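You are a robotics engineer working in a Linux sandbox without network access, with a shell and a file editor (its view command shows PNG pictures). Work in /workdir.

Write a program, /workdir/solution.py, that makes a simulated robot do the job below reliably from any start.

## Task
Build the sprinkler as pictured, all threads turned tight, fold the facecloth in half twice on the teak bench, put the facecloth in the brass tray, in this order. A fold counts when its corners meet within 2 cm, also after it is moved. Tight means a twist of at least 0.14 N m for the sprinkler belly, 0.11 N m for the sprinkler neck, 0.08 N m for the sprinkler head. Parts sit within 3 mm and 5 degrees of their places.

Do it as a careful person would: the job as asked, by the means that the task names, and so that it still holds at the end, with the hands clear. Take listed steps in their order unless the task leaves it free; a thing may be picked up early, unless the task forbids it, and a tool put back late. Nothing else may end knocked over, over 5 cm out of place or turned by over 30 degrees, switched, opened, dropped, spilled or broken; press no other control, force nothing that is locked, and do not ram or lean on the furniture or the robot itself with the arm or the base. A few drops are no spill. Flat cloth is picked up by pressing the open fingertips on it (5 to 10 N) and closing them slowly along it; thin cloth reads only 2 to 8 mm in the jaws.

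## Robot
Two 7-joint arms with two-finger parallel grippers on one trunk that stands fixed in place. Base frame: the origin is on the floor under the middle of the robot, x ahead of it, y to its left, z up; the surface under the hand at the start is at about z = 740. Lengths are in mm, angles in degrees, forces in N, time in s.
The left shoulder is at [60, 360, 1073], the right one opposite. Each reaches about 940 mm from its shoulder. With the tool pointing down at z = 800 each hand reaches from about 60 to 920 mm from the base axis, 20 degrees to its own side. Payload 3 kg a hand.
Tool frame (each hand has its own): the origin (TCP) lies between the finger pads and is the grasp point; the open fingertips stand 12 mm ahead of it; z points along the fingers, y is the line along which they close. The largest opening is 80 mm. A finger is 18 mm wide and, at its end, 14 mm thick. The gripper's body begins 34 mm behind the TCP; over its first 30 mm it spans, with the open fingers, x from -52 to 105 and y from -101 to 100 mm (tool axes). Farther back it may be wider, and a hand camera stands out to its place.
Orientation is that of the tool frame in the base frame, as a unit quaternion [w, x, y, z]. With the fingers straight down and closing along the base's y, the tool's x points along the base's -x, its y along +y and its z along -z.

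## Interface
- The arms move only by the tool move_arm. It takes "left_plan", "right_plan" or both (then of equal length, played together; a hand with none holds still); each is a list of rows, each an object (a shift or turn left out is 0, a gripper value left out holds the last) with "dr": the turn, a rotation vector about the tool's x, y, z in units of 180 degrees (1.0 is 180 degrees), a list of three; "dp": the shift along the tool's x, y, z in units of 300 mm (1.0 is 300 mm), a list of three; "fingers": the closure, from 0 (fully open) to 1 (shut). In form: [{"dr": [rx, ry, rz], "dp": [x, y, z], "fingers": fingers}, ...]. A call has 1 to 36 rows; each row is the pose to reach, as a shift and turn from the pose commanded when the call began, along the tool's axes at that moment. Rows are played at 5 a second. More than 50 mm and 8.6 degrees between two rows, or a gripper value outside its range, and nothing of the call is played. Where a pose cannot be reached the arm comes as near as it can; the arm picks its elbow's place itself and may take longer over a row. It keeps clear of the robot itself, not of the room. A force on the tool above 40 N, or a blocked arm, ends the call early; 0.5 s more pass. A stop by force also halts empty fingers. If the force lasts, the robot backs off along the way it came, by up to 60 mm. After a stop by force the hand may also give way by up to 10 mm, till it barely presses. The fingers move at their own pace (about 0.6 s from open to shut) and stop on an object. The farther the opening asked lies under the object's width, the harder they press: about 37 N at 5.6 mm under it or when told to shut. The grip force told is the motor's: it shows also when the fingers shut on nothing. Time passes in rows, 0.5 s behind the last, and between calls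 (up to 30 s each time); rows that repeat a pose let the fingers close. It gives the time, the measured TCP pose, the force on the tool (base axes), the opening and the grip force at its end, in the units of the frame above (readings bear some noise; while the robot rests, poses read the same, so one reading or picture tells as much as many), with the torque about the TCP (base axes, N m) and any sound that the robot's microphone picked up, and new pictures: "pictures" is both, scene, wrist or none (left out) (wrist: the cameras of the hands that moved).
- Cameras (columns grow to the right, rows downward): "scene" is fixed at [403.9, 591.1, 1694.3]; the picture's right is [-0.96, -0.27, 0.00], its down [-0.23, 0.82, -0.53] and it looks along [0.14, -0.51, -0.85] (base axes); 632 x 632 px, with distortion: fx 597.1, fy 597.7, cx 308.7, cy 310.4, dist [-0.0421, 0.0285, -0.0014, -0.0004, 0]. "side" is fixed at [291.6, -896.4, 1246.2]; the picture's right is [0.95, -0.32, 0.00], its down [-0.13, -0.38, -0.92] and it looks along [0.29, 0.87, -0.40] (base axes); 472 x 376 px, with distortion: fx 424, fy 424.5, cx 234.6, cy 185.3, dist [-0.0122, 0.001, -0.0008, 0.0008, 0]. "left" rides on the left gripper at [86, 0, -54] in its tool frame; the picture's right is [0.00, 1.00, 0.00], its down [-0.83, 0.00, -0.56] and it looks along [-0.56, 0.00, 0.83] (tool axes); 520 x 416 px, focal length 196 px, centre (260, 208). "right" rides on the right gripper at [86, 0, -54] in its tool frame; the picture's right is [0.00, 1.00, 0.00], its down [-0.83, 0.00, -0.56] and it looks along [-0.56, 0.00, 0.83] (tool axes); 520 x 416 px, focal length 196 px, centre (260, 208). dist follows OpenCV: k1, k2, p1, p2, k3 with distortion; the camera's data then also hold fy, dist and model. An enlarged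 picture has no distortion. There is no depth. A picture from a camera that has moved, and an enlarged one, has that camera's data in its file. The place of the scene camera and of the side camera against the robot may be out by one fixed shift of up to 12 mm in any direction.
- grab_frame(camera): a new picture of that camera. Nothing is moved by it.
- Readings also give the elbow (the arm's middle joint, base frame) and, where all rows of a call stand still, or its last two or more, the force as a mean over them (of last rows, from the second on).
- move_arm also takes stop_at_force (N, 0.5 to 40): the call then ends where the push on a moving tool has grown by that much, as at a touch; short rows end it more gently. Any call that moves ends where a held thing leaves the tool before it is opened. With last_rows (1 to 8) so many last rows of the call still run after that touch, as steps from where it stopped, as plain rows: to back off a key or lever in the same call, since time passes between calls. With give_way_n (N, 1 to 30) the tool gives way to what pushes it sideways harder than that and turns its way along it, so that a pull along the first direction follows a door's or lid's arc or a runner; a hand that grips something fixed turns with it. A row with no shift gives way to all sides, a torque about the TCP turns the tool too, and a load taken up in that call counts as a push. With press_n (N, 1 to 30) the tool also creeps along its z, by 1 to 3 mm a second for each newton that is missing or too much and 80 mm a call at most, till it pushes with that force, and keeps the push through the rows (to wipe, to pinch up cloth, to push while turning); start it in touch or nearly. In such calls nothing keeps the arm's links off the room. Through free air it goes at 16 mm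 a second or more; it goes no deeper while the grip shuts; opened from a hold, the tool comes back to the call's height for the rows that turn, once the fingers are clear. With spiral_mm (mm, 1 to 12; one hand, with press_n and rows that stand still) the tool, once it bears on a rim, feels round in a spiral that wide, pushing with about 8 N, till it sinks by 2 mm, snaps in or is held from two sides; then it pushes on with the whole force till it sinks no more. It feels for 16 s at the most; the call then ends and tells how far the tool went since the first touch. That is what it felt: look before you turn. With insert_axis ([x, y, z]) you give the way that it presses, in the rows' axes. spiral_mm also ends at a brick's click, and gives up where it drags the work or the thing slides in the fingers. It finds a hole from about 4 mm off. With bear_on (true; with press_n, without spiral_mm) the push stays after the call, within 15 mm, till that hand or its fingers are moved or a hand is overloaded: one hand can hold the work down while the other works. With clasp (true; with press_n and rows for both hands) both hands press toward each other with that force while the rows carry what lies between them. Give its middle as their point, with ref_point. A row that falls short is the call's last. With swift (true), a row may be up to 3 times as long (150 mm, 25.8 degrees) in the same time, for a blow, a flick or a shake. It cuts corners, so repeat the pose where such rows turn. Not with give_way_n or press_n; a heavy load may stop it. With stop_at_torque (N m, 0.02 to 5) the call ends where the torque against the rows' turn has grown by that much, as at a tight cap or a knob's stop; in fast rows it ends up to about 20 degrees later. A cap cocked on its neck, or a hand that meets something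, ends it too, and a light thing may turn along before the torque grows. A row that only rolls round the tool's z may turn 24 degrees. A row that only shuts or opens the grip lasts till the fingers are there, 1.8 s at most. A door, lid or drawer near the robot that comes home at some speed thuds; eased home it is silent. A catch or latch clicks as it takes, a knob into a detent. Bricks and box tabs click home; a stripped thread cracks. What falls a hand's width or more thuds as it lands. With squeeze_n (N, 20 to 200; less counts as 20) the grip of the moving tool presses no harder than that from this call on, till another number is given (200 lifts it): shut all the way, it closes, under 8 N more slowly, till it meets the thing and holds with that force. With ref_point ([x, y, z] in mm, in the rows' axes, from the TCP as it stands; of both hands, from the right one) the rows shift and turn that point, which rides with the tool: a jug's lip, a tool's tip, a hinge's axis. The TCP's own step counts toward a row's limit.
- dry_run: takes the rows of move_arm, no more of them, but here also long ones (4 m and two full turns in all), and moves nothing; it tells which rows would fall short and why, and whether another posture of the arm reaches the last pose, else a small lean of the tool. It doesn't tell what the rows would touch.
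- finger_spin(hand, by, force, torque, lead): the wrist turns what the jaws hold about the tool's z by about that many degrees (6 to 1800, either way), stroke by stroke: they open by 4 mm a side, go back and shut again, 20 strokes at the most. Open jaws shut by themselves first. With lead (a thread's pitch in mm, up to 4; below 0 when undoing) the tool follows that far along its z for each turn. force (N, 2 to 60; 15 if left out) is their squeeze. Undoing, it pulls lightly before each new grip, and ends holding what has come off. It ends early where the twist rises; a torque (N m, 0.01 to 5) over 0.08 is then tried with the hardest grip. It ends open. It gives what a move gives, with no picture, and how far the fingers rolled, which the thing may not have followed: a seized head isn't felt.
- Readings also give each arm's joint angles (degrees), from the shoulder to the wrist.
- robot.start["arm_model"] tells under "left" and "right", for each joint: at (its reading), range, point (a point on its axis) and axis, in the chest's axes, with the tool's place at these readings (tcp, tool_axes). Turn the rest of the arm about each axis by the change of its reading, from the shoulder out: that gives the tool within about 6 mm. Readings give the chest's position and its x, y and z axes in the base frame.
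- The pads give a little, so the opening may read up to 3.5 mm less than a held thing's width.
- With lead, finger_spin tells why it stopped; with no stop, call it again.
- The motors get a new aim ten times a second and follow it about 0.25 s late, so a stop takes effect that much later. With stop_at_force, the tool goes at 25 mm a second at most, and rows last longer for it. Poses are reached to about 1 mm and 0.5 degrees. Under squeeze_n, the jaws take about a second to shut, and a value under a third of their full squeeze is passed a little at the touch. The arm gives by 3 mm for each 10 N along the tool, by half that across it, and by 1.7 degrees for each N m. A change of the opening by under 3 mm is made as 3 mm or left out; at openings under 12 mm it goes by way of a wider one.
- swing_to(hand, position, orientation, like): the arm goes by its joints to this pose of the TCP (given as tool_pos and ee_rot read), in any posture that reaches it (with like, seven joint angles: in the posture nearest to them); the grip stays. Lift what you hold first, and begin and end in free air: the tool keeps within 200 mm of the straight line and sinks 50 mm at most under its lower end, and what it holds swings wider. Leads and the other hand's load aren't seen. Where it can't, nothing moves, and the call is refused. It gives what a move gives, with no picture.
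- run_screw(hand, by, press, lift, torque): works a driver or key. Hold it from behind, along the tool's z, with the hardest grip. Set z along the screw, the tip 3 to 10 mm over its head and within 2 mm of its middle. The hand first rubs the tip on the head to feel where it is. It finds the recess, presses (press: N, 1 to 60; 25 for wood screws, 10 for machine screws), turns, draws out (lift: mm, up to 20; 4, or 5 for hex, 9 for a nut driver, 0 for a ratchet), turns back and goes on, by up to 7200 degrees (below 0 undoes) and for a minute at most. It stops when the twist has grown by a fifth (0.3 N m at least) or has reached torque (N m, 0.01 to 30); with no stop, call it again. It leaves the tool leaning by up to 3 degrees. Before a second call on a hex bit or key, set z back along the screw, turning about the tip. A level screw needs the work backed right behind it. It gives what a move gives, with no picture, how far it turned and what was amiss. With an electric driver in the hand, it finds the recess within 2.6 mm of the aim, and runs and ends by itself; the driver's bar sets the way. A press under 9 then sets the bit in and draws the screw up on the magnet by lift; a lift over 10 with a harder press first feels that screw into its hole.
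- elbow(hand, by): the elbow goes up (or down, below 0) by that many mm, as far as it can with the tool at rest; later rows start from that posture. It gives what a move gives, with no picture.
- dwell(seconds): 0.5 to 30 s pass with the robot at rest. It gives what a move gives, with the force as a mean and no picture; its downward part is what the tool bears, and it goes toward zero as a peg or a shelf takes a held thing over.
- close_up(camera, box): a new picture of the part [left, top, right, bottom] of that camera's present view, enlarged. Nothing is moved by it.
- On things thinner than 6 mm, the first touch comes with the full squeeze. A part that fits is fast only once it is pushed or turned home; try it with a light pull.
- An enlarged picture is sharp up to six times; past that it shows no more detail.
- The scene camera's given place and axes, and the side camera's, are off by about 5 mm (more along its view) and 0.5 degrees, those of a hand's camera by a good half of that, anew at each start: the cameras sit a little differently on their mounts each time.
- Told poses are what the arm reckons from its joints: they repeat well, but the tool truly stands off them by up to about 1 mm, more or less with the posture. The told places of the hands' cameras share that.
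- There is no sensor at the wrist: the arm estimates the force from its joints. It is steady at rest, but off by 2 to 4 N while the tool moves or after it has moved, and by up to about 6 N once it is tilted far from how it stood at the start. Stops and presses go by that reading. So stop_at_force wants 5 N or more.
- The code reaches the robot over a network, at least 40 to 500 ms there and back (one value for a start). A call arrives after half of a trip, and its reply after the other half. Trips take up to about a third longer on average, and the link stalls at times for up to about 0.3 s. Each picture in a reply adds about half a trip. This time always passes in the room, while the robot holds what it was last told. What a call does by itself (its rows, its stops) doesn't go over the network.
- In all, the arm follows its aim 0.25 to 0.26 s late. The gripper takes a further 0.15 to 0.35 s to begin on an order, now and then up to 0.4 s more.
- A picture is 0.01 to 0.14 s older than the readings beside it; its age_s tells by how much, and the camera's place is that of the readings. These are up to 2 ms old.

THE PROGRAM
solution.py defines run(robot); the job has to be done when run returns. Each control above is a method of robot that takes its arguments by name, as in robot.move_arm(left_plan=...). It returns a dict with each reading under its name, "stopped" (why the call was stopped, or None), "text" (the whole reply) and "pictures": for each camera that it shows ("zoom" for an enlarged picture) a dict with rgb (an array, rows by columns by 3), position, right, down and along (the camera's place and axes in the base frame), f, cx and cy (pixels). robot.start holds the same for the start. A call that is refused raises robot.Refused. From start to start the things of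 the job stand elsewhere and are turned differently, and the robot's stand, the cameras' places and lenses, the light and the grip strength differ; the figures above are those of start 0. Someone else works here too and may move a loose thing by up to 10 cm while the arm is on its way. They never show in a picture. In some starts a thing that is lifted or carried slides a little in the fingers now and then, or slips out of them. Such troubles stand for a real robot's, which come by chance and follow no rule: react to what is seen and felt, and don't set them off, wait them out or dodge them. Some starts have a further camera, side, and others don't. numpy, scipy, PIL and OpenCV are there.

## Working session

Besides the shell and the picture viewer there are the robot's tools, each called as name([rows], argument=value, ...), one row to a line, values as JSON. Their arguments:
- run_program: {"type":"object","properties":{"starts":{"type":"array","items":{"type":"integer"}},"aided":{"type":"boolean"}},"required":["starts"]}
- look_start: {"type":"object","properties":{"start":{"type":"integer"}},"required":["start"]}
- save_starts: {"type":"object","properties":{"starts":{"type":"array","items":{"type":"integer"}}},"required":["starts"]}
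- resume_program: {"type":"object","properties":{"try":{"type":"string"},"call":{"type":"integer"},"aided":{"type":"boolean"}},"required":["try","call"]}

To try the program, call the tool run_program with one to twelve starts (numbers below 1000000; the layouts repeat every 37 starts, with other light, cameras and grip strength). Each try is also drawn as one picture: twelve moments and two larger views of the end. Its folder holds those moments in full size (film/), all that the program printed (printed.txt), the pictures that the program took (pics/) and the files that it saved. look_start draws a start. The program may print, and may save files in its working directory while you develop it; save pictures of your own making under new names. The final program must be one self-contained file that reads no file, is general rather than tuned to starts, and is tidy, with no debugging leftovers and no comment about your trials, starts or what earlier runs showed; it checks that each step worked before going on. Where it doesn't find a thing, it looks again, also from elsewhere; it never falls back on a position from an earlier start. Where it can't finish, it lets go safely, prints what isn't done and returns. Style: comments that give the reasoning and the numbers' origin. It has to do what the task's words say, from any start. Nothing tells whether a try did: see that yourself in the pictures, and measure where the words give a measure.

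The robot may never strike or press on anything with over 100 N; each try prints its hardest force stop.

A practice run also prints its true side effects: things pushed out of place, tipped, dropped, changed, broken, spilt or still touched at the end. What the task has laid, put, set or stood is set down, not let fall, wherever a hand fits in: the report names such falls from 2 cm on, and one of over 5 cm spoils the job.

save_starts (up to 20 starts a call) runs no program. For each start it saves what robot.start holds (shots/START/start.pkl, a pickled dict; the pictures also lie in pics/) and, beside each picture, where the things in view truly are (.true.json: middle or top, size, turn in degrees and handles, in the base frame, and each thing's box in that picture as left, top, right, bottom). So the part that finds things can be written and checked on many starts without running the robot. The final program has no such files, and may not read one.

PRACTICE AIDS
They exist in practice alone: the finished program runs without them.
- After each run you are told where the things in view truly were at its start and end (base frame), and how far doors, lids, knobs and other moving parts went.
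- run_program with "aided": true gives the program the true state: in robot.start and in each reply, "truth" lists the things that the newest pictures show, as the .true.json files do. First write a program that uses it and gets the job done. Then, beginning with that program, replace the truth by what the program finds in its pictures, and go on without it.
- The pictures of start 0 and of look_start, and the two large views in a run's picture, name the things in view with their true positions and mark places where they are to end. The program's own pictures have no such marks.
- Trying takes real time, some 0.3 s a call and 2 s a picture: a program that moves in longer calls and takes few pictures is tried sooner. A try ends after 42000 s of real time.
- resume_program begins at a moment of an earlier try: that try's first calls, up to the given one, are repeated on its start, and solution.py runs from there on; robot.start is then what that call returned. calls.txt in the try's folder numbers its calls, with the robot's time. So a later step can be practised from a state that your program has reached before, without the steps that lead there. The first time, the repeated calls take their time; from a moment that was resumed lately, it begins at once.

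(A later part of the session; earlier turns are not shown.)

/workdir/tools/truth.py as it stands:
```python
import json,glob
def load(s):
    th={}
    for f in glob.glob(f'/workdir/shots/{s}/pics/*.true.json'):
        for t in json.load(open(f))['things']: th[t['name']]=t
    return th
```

```bash
cd /workdir; ls runs | tail -20
```

```text
040_start10
040_start25
040_start28
040_start3
040_start4
040_start5
041_start10
041_start11
041_start24
041_start25
041_start28
041_start3
041_start4
041_start5
042_start3
043_start3
044_start3
045_start3
046_start3
047_start3
```

```bash
cd /workdir && python3 tools/folds.py 041; cat runs/047_start3/log.txt | cut -c1-220; python3 tools/seq.py 041 | cut -c1-260
```

```text
 10 1032 #284 n(  0, -1) f(-12, -9) | 8.9 #297 ( -1, -2)( -4, -1)( 26, 11) 32 | 15.2 #317 ( -4,  0)( -5,  1)( 15,  8) 21
 11 3210 # 83 n( -4,  4) f(-15, -9) | 8 #105 (  0,  1)(-15, 20)(  4, 22) 25 | 14.4 #118 (  3, -5)(-10, 11)( 11,  2) 23 | 15.8 #131 ( -9, 10)(-18, 33)(  0, 25) 38
 11 0123 #229 n( -1,  2) f(-13,-10) | 8.4 #242 ( -2,  1)(-15,  8)(  4, 10) 19 | 16.1 #262 (-12,  5)(-24, 20)( -7, 20) 31
 24 0123 #325 n( -6,  3) f(-20,-11) | 7.6 #338 ( -7,  4)(-22,  7)(-19, 10) 23 | 14.8 #354 ( -8,  1)(-22,  7)(-18,  6) 23 | 19.2 #367 (-14,  6)(-25, 11)(-23, 13) 27
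 25 3210 # 87 n( -3, -2) f(-12, -9) | 9.2 #100 ( -2, -3)( -9,  4)(  5, 10) 15 | 15.2 #120 (-13,  8)(-14, 16)( -5, 19) 21
 25 0123 #342 n( -4, -3) f(-11, -5) | 7.3 #355 ( -2, -5)(-15,  6)(  2,  7) 17 | 15.5 #375 (-12,  7)(-22, 19)( -4, 16) 29
  3 3210 # 89 n( -2,  0) f( -9, -5) | 9.3 #102 (  3, -3)( -8, 11)(  9, 11) 18 | 15.8 #122 ( -8,  3)(-20, 15)( -7,  9) 25
  3 2301 #311 n(  1,-23) f(-11, -3) | 9 #324 (  1,-18)(  3,-31)(191,-91) 212 |  #332 (  3,-17)(  7,-30)(200,-68) 211 | 18 #345 (  4,  7)(  3,  4)(157,-92) 182
  4 3210 # 84 n( -1,  3) f(-15, -9) | 8.8 #97 (  0,  2)( -7, 13)(  3, 16) 16 | 12.8 #112 (  1, -4)( -3,  3)(  7,  2) 10 | 16 #125 (-11, 13)(-12, 21)( -4, 23) 24
  5 2301 #113 n( -1, -4) f(-11, -8) | 12 #126 ( -3, -4)( -6, -3)(  3,  2) 10 | 15.7 #146 ( -8, -1)(-18,  1)( -1,  0) 18
  5 2301 #276 n( -5, -1) f(-15,-13) | 7.8 #289 ( -5, -1)( -7, -4)( -4,  6) 10 | 15.4 #309 (-15,  1)(-10, -6)( -9,  0) 15
 263 #4   unwound [-3.3 -3.6 3.4 119.6 0 64.3 -0.1] [590.7 -359.1 1091.7 0.23 0.34 -0.23]
 263 #4 V {'opening': 66, 'clear': 5, 'end': 17, 'H': 16.5, 'most': 18, 'share': 1, 'push': 10, 'across': 24, 'above': 5, 'drag': 0, 'over': -18, 'swing': 25}
 266 #6   piece [[-7 6] [191 -9] [3 146] [196 135]]
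 266 #7    S before [7 -5 3] [[2 -3 5] [-8 11 17] [8 11 26]] spread 17
 278 #11   scooped True off [1.3 -0.49 0.86 0.16 -0.11 0.28] end [0.18 0.7 -0.05 0.14 -0.07 -0.66] w 14.6
 278 #12    S scooped [42 -2 9] [[-2 -4 12] [1 8 21] [4 5 48]] spread 12
 283 #14    S lifted [166 -1 210] [[-2 -4 12] [0 8 22] [2 6 49]] spread 12
 293 #18    S down [48 19 17] [[-1 -4 12] [-3 6 22] [-1 5 49]] spread 11
 301 #21    S after [14 3 7] [[4 -2 5] [-14 11 8] [-1 11 25]] spread 22
 301 #21 V {'opening': 66, 'clear': 5, 'end': 17, 'H': 16.5, 'most': 18, 'share': 1, 'push': 10, 'across': 24, 'above': 5, 'drag': 0, 'over': -18, 'swing': 25, 'from': 4}
 303 #23   piece [[-5 11] [192 50] [-23 156] [169 189]]
 303 #24    S before [18 -11 7] [[3 -3 5] [-12 14 8] [2 11 25]] spread 22
 315 #28   scooped True off [0.58 0.15 0.86 0.19 0.14 0.28] end [1.4 0.98 -2.2 -0.07 -0.35 -0.39] w 15.8
 315 #29    S scooped [42 -8 10] [[-1 -3 12] [3 11 12] [11 6 44]] spread 15
 320 #31    S lifted [166 -8 208] [[-1 -4 11] [1 11 12] [5 6 43]] spread 15
 328 #35    S down [53 12 16] [[2 -4 12] [-4 11 12] [1 9 42]] spread 17
 336 #38    S after [21 0 7] [[6 1 6] [-12 15 9] [2 13 30]] spread 23
== 041_start10
 #13 Hinf/0.97 c1 R6.3 !#25[right : row 1] trail(29,-68,0.95) c3 !#34[stopped in row 8 (left hand): the held thing left the tool; ] L7.8 #43 3rd(306,-10,1,s0.1) c0 R7 span370 t(100,38|332|.05,.69) t(82,19|284|.04,.96) t(95,20|326|.25,.96) t(99,16|350|.55,.96) 
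 #88 H0/-0 R0 R5.9 !#113[right : row 1] #116 H45/0.85 c3(27) R8.9 !#127[right : row 1] trail(-73,74,0.26) => no corner trailed 334s
 #140 H0/-0 R3 #158 H45/0.65 c3 R6.3 !#169[right : row 1] trail(79,-49,0.93) c1 L8.1 #186 3rd(282,23,0.58,s0) => no third corner was seen 497s
 !#194[right : row 1] #197 H0/-0 R4.4 #215 H45/0.9 c3 R4.8 !#226[right : row 1] trail(17,-59,0.9) c1 L7 #243 3rd(302,-31,0.98,s0.18) c2 R6.3 span376 t(33,19|395|.98,.97) t(35,22|397|.98,.97) L5.5 R4.1 t(32,25|398|.97,.98) P R8.9 P P R15.2 P => DONE 865s
== 041_start11
 #15 Hinf/0.96 c1 R7.6 trail(28,28,0.94) c3 L8 #42 3rd(274,-64,0.95,s0.16) c0 R7 span346 t(50,18|393|.98,.96) t(52,19|393|.97,.97) L6.7 R4.4 t(32,18|395|.98,.97) P R6.5 P R8 P P R14.4 P R15.8 P => DONE 384s
 #138 H0/-0 R6.3 #156 H45/0.92 c2 R4.2 trail(11,-49,0.94) c0 L7 #184 3rd(289,-48,0.99,s0.1) c3 R8.4 span352 t(73,47|395|.97,.98) t(74,47|394|.98,.97) L7.2 R6.7 t(32,33|398|.97,.97) !#226[left : row 1] P R8.4 P P !#251[stopped in row 14 (right hand): the force 
== 041_start24
 #13 Hinf/0.98 c1 R6.4 trail(83,67,0.7) c2(71) L7.2 #41 3rd(329,14,0.9,s0.09) c0 R8 span400 !#53[left : row 4 (row 4: the arm would meet the other arm; short by 5.0 mm and => a pose was out of reach 130s
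 !#59[left : row 1] #62 H0/-0 R7.2 !#80[right : row 1] #83 H45/0.93 c1 R6.4 trail(23,26,0.92) c3 L8 #110 3rd(302,-29,0.99,s0) => its halves fell the wrong way round 294s
 #118 H90/0.93 c2 R8.4 trail(5,37,0.92) c0 L6.8 #147 3rd(290,-57,0.99,s0.18) c3 R6.8 span354 t(81,13|396|.97,.97) t(81,15|395|.98,.98) L6.8 R6.4 t(38,34|378|.83,.97) t(-17,12|394|.97,.98) t(-17,13|395|.98,.98) => it lies too near the tray's rim 517s
 #200 H0/-0 R3.2 #218 H45/0.92 c1 R7.6 trail(20,1,0.97) c3 L6.4 #245 3rd(304,-19,0.99,s0) => its halves fell the wrong way round 662s
 #254 H90/0.93 c2 R5.6 trail(11,6,0.95) c0 L7.2 #283 3rd(294,-51,0.98,s0.18) c3 R7.2 span377 t(29,19|395|.96,.98) t(31,20|394|.97,.98) L5.2 R6.4 t(13,11|392|.97,.97) P R7.6 P !#340[right : row 1] P R14.8 P R19.2 P => DONE 955s
== 041_start25
 #15 Hinf/0.98 c1 !#22[stopped in row 8 (right hand): the held thing left the tool; ] R7.3 trail(12,12,0.97) c3 L6.6 #43 3rd(296,-30,0.98,s0.18) c0 R6.6 span346 t(62,13|398|.97,.96) t(62,17|399|.98,.98) L5.9 R4.3 t(32,27|398|.97,.98) P R9.2 P P R15.2 P => DONE
 #127 H0/-0 R0 R4.3 #154 H45/0.92 c2 R6.9 !#165[right : row 1] trail(5,2,0.93) c0 L4.3 #182 3rd(291,-38,0.97,s0) => its halves fell the wrong way round 450s
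 #190 H90/0.93 c1 R5 trail(15,6,0.97) c3 L5.9 #219 3rd(303,-44,0.98,s0.15) c0 R6.6 span377 t(16,7|394|.97,.98) !#234[left : row 3 (row 3: the arm would meet the other arm; short by 9.0 mm and => a pose was out of reach 583s
 !#243[right : row 1] #246 H0/-0 !#251[stopped in row 4 (right hand): the held thing left the tool; ] R0 R4.3 #272 H45/0.93 c2 R7.6 !#283[right : row 1] trail(8,-6,0.94) c0 L4.6 #300 3rd(299,-67,0.98,s0.17) c3 R6.6 span371 t(74,21|396|.98,.98) t(74,23|395|.98,
== 041_start28
 #13 Hinf/0.96 c1 R7.2 trail(30,25,0.97) c3 L7.4 #40 3rd(282,-61,0.99,s0.17) c0 R7.2 span350 t(70,13|395|.98,.89) t(97,-27|369|.74,.95) t(28,-28|392|.98,.94) t(37,-20|393|.98,.96) L4.6 R4.4 t(46,30|396|.97,.89) t(24,-2|395|.97,.94) t(26,-2|396|.97,.97) L6.1 R6
 #133 H0/-0 R0 R4.2 #158 H45/0.94 c0 R6.5 !#169[right : row 1] trail(23,-3,0.96) c2 L4.2 #186 3rd(283,-28,0.99,s0) => its halves fell the wrong way round 486s
 #197 H90/0.36 R5.1 #215 H45/0.77 c0 R6.7 !#226[right : row 1] trail(65,15,0.69) c2(18) L6.8 #243 3rd(257,30,0.56,s0.29) => no third corner was seen 655s
 #252 H0/0 R0 R6.1 #279 H45/0.91 c0 R8.2 trail(44,-41,0.96) c2 L6.8 #306 3rd(252,28,0.4,s0.08) => no third corner was seen 837s
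 #314 H0/-0 R0 R4.2 #341 H45/0.93 c1 R7.2 trail(19,12,0.97) c3 L7 #368 3rd(300,-32,0.98,s0) => its halves fell the wrong way round 1023s
== 041_start3
 #13 Hinf/1 c1 R7.1 !#25[right : row 1] trail(25,-61,0.86) c3 L7.1 #42 3rd(306,-24,0.99,s0.1) c0 R7.8 span372 t(99,24|343|.49,.96) t(66,20|397|.98,.97) t(65,22|395|.98,.97) L4.7 R6.5 t(26,11|394|.97,.98) P R9.3 P P R15.8 P => DONE 336s
 #129 H0/-0 R7.8 #147 H45/0.93 c2 R7.8 !#158[right : row 1] trail(28,-41,0.94) c0 L7.4 #175 3rd(293,-45,0.98,s0) => its halves fell the wrong way round 491s
 #183 H90/0.55 R7.8 #201 H45/0.77 c3(11) !#208[stopped in row 5 (right hand): the held thing left the tool; ] R6.5 !#213[right : row 1] trail(34,-14,0.95) c1 L7.8 #230 3rd(279,-49,0.97,s0) => its halves fell the wrong way round 646s
 #241 H90/0.91 c0 R8.1 !#253[right : row 1] trail(5,-13,0.96) c2 L6.2 #270 3rd(293,-50,0.99,s0.15) c1 R8.4 span374 t(27,28|396|.98,.98) t(28,28|395|.98,.98) L5.9 R8.4 t(30,21|389|.92,.98) P R9 P !#326[right : row 1] P R18 P => DONE 961s
== 041_start4
 #15 Hinf/0.97 c1 R6.4 trail(27,66,0.9) c3 L6.8 #42 3rd(275,-45,0.99,s0.16) c0 R6.8 span334 t(76,16|397|.98,.96) t(78,19|396|.98,.98) L7.2 R6 t(29,23|396|.98,.97) !#81[left : row 1] P R8.8 P P R12.8 P R16 P => DONE 341s
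 #132 H0/-0 R0 R4 #159 H45/0.92 c2 R7.2 !#170[right : row 1] trail(6,18,0.93) c0 L4.4 #187 3rd(290,-39,0.98,s0) => its halves fell the wrong way round 497s
 !#193[left : row 1] #198 H90/0.93 c1 R6.8 trail(11,11,0.98) c3 L6.8 #227 3rd(305,-35,0.97,s0.18) c0 R7.2 span379 t(20,11|391|.97,.96) !#242[left : row 3 (row 3: the arm would meet the other arm; short by 18.0 mm an => a pose was out of reach 647s
 !#245[left : row 5 (row 5: the arm would meet the other arm; short by 8.0 mm and => a pose was out of reach 653s
== 041_start5
 #15 Hinf/0.95 c1 R7 trail(49,-60,0.71) c3(24) L7 #42 3rd(276,-33,0.97,s0.13) c0 R8.1 span352 t(97,30|383|.65,.94) t(41,16|392|.97,.95) t(41,19|393|.98,.95) L4.2 R7 t(41,-1|385|.78,.96) t(-2,-10|394|.98,.98) t(-2,-6|394|.98,.97) L6.4 R6.2 t(29,35|394|.97,.97) 
 #153 H0/-0 R4.2 #171 H45/0.9 c3 R6.7 !#182[right : row 1] trail(36,-10,0.89) c1 L7 #199 3rd(317,-58,0.98,s0) => its halves fell the wrong way round 499s
 #207 H90/0.86 c0(16) R6.2 !#218[right : row 1] trail(45,-9,0.94) c2 L7 #235 3rd(307,-25,0.91,s0.12) c1 R8.4 span371 t(53,63|395|.97,.97) t(53,63|395|.98,.98) L3.4 R7.3 t(17,26|393|.97,.92) P R7.8 P P R15.4 P => DONE 770s
```

```bash
cd /workdir && cat src/40_bench.py; cat tools/lay.py; cat tools/p.py
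```

```text
# ---------------------------------------------------------------- the bench and what stands on it
# Hues as log(red / green) and log(blue / green). The teak's own is measured in each picture,
# and the others count from it, which takes out the colour of the light.
TEAK_HUE = np.array([0.29, -0.44])
BOARD_HUE = np.array([-0.40, 0.45])
PAPER_HUE = np.array([-0.26, 0.35])
BOARD_TOP, TRAY_FLOOR, TRAY_RIM = BENCH + 10, BENCH + 4, BENCH + 18
BOARD_SIZE, TRAY_SIZE = (300, 220), (280, 210)
BENCH_LENGTH = 1295.0
LEAFLET_WIDTH = 420.0
LEAFLET_SECTION = np.array([(0, 0), (134, 265), (193, 0)], float)  # depth and height of the easel


def likeness(hue, wanted, spread=0.11):
    return np.exp(-0.5 * (norm(hue - wanted) / spread) ** 2)


def commonest(hues, guess):
    """The peak of these hues that lies nearest to a guess."""
    for reach in (0.2, 0.12, 0.08):
        near = hues[norm(hues - guess) < reach]
        guess = np.median(near, axis=0) if len(near) > 50 else guess
    return guess


def tint(view):
    """The picture's hues, counted from the teak's."""
    return view.hue - commonest(view.hue[::4, ::4].reshape(-1, 2), TEAK_HUE)


class Oblong:
    """A level rectangle."""

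    def __init__(self, centre, yaw, size):
        self.centre, self.yaw, self.half = np.array(centre, float), yaw, np.array(size) / 2
        self.axes = np.array([heading(yaw), heading(yaw + 90)])

    def local(self, points):
        return (points - self.centre) @ self.axes.T

    def outside(self, points):
        """How far points lie outside, seen from above; below 0 they are inside."""
        return (np.abs(self.local(points)) - self.half).max(-1)

    def corners(self, margin=0.0):
        signs = np.array([(-1, -1), (1, -1), (1, 1), (-1, 1)])
        return self.centre + signs * (self.half + margin) @ self.axes

    def rim(self, z):
        corners = self.corners()
        points = np.linspace(corners, np.roll(corners, 1, axis=0), 50).reshape(-1, 3)
        return points * [1, 1, 0] + z * UP


class Chart:
    """A level grid; rows run along x and columns along y."""

    def __init__(self, low, high, step):
        self.step = step
        self.x, self.y = (np.arange(low[k], high[k], step) for k in (0, 1))

    def points(self, z):
        return np.stack(np.broadcast_arrays(self.x[:, None], self.y, z), -1)

    def draw(self, views, measure, z):
        """A measure of the pictures, as the mean over those that show each cell; else 0."""
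        total, count = 0.0, 0.0
        for view in views:
            pixels = view.project(self.points(z))
            shown = view.shows(pixels)
            total = total + shown * sample(np.float32(measure(view)), pixels)
            count = count + shown
        return np.float32(total / np.maximum(count, 1))

    def find_oblong(self, views, measure, size, z, yaws):
        """Where the measure is high inside such a rectangle and low round it; and how clearly."""
        drawn = self.draw(views, measure, z)
        reach = self.step * int(np.hypot(*size) / 2 / self.step + 8)
        around = Chart([-reach] * 2, [reach + 1] * 2, self.step).points(0.0)
        best = (None, -1.0)
        for yaw in yaws:
            outside = Oblong((0, 0, 0), yaw, size).outside(around)
            kernel = np.float32(-outside * np.exp(-0.5 * (outside / 6) ** 2))
            score = cv2.filter2D(drawn, -1, kernel / np.abs(kernel).sum(),
                                 borderType=cv2.BORDER_CONSTANT)
            i, j = np.unravel_index(score.argmax(), score.shape)
            if score[i, j] > best[1]:
                best = (Oblong((self.x[i], self.y[j], z), yaw, size), score[i, j])
        return best


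def find_outline(name, views, measure, size, z, beyond=150.0, least=0.3):
    """Finds a rectangular thing anywhere before the robot: first roughly, then to 1.5 mm."""
    rough, _ = Chart((beyond, -500), (1000, 700), 5.0).find_oblong(
        views, measure, size, z, np.arange(-36, 37, 3))
    reach = max(size) / 2 + 70
    fine, clear = Chart(rough.centre - reach, rough.centre + reach, 1.5).find_oblong(
        views, measure, size, z, rough.yaw + np.arange(-3, 3.1, 0.75))
    if clear < least:
        raise Mishap(f'the {name} was not seen')
    return fine


def teak_measure(view):
    return likeness(tint(view), 0)


def find_tray(views):
    def measure(view):
        # The brass shows yellow or, where it mirrors a lamp, white; but never bluish and dim.
        hue = tint(view)
        return 1 - 2 * np.maximum(likeness(hue, 0), likeness(hue, BOARD_HUE))
    return find_outline('tray', views, measure, TRAY_SIZE, TRAY_RIM - 4)


class Layout:
    """Where the bench ends, and where the board, the tray and the leaflet are."""

    def __init__(self, views):
        def showing(hue):
            return lambda view: likeness(tint(view), hue) - teak_measure(view)

        self.board = find_outline('board', views, showing(BOARD_HUE),
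                                  np.array(BOARD_SIZE) - 6, BOARD_TOP)  # less its bare edge
        self.board.half += 3
        self.tray = find_tray(views)
        # The leaflet leans back, so only the strip along its foot lies where the chart puts it.
        self.leaflet = find_outline('leaflet', views, showing(PAPER_HUE), (30, LEAFLET_WIDTH),
                                    BENCH + 5, beyond=self.board.centre[0] + 160, least=0.15)
        # The bench stands square to the robot, with a wall at its left end.
        chart = Chart((150, self.board.centre[1] - 400), (800, self.board.centre[1] + 700), 2.0)
        teak = chart.draw(views, lambda view: 2 * teak_measure(view) - 1, BENCH)
        rise = ndimage.gaussian_filter1d(teak.mean(1), 2, order=1)
        self.front = chart.x[(rise * (chart.x < self.board.centre[0] - 120)).argmax()]
        fall = ndimage.gaussian_filter1d(teak[chart.x > self.front].mean(0), 3, order=1)
        self.wall = chart.y[(fall * (chart.y > self.board.centre[1] + 200)).argmin()]

    def floor(self, points):
        """The height of the surface under these points."""
        return np.select([self.tray.outside(points) < 0, self.board.outside(points) < 0],
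                         [TRAY_RIM, BOARD_TOP], BENCH)

    def solids(self):
        """Points along the edges of the board and the tray, and all over the leaflet."""
        depth, height = np.vstack([np.linspace(a, b, 16) for a, b in
                                   zip(LEAFLET_SECTION, LEAFLET_SECTION[1:])]).T[..., None]
        front = at_height(self.leaflet.centre, BENCH) - self.leaflet.half[0] * self.leaflet.axes[0]
        section = front + depth * self.leaflet.axes[0] + height * UP
        along = np.linspace(-1, 1, 24)[:, None, None] * (LEAFLET_WIDTH / 2 + 8) * self.leaflet.axes[1]
        return np.vstack([self.board.rim(BOARD_TOP), self.tray.rim(TRAY_RIM),
                          (section + along).reshape(-1, 3)])
exec(open('/workdir/tools/env.py').read())
import truth
np.set_printoptions(precision=1,suppress=True,linewidth=200)
S0=pickle.load(open('/workdir/shots/0/start.pkl','rb')); CH={h:Chain(S0,h) for h in HANDS}
def room_of(T):
    L=Layout.__new__(Layout); b=T['sprinkler board']; t=T['brass tray']; B=T['teak bench']['top']
    l=T.get('sprinkler leaflet') or dict(centre=[b['centre'][0]+400,b['centre'][1],0],yaw=-90)
    L.board=Oblong(b['centre'],b['yaw']+90,BOARD_SIZE); L.tray=Oblong(t['centre'],t['yaw']+90,TRAY_SIZE)
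    L.leaflet=Oblong(np.array(l['centre'])-83*heading(l['yaw']+90),l['yaw']+90,(30,420)); L.front=B[0]-399; L.wall=B[1]+650
    R=Room(L,CH); R.parts['foot']=stack_at(np.array(T['sprinkler foot']['centre']),5); return R
ROOMS=[room_of(truth.load(st)) for st in range(37)]
if __name__=='__main__':
    im=np.full((4*330,10*200,3),255,np.uint8)[:,:1600]; im=np.full((5*260,8*220,3),255,np.uint8)
    for k,R in enumerate(ROOMS):
        L=R.layout; x0=L.front; yR=L.wall-1297; ox,oy=220*(k%8),260*(k//8)
        P=lambda p:(int(ox+110-(p[1]+50)*0.22),int(oy+255-p[0]*0.22))
        def poly(q,c): cv2.polylines(im,[np.array([P(p) for p in q])],True,c,1,cv2.LINE_AA)
        poly([(x0,430),(x0,yR+150),(x0+150,yR),(x0+798,yR),(x0+798,430)],(0,0,0))
        poly(L.tray.corners(),(0,160,200)); 
        f=L.leaflet.centre-15*L.leaflet.axes[0]; poly([np.clip(f+L.leaflet.axes[0]*d+L.leaflet.axes[1]*w,-999,[2000,430,2000]) for d,w in((0,-210),(0,210),(193,210),(193,-210))],(200,0,0))
        cv2.circle(im,P(R.parts['foot'].centre),8,(0,128,0),1)
        eh=-20; e=heading(eh); s=heading(eh-90); a=np.array([x0+80,0,BENCH]); a[1]=min(q[1]-(q[0]-a[0])*np.tan(np.radians(eh)) for q in L.tray.corners())-45
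        poly([a,a+400*e,a+400*e+140*s,a+140*s],(200,0,200)); poly([a-120*s,a+400*e-120*s],(0,0,255))
        for h,r in (('left',790),('right',790)): 
            t=np.radians(np.arange(-90,91,5)); q=SHOULDER[h][:2]+r*np.c_[np.cos(t),np.sin(t)]; q=q[(q[:,1]<430)&(q[:,1]>-530)]; cv2.polylines(im,[np.array([P(p) for p in q])],False,(170,170,170),1,cv2.LINE_AA)
        cv2.putText(im,str(k),(ox+5,oy+250),0,0.5,(0,0,0))
    cv2.imwrite('v/a.png',im)
# p.py cols w h run:call[~k0~k1][,call...] ...  newest picture at or before that call (k0..k1 = neighbours) -> v/a.png
import pickle,glob,os,cv2,numpy as np,sys
cols,W,H=map(int,sys.argv[1:4]); ims=[]
for a in sys.argv[4:]:
    run,rest=a.split(':'); d=glob.glob(f'/workdir/runs/{run}')[0]; sh=pickle.load(open(d+'/shots.pkl','rb'))
    fs=sorted([f for f in glob.glob(d+'/pics/*.png') if not os.path.basename(f).startswith('000_')],key=lambda f:int(os.path.basename(f).split('_')[0]))[-len(sh):]
    for t in rest.split(','):
        call,*k=map(int,t.split('~')); i0=([j for j,s in enumerate(sh) if s[0]<=call] or [0])[-1]
        for i in range(i0+(k[0] if k else 0),i0+(k[1] if k else 0)+1):
            c=np.zeros((H,W,3),np.uint8)
            if 0<=i<len(fs):
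                im=cv2.imread(fs[i]); s=min(W/im.shape[1],H/im.shape[0]); r=cv2.resize(im,None,fx=s,fy=s,interpolation=cv2.INTER_AREA if s<1 else cv2.INTER_CUBIC)[:H,:W]; c[:r.shape[0],:r.shape[1]]=r
                cv2.putText(c,f'{os.path.basename(d).replace("start","")} #{sh[i][0]}',(3,12),0,0.42,(0,255,255),1)
            ims.append(c)
while len(ims)%cols: ims.append(ims[0]*0)
cv2.imwrite('/workdir/v/a.png',np.vstack([np.hstack(ims[i:i+cols]) for i in range(0,len(ims),cols)]))
```

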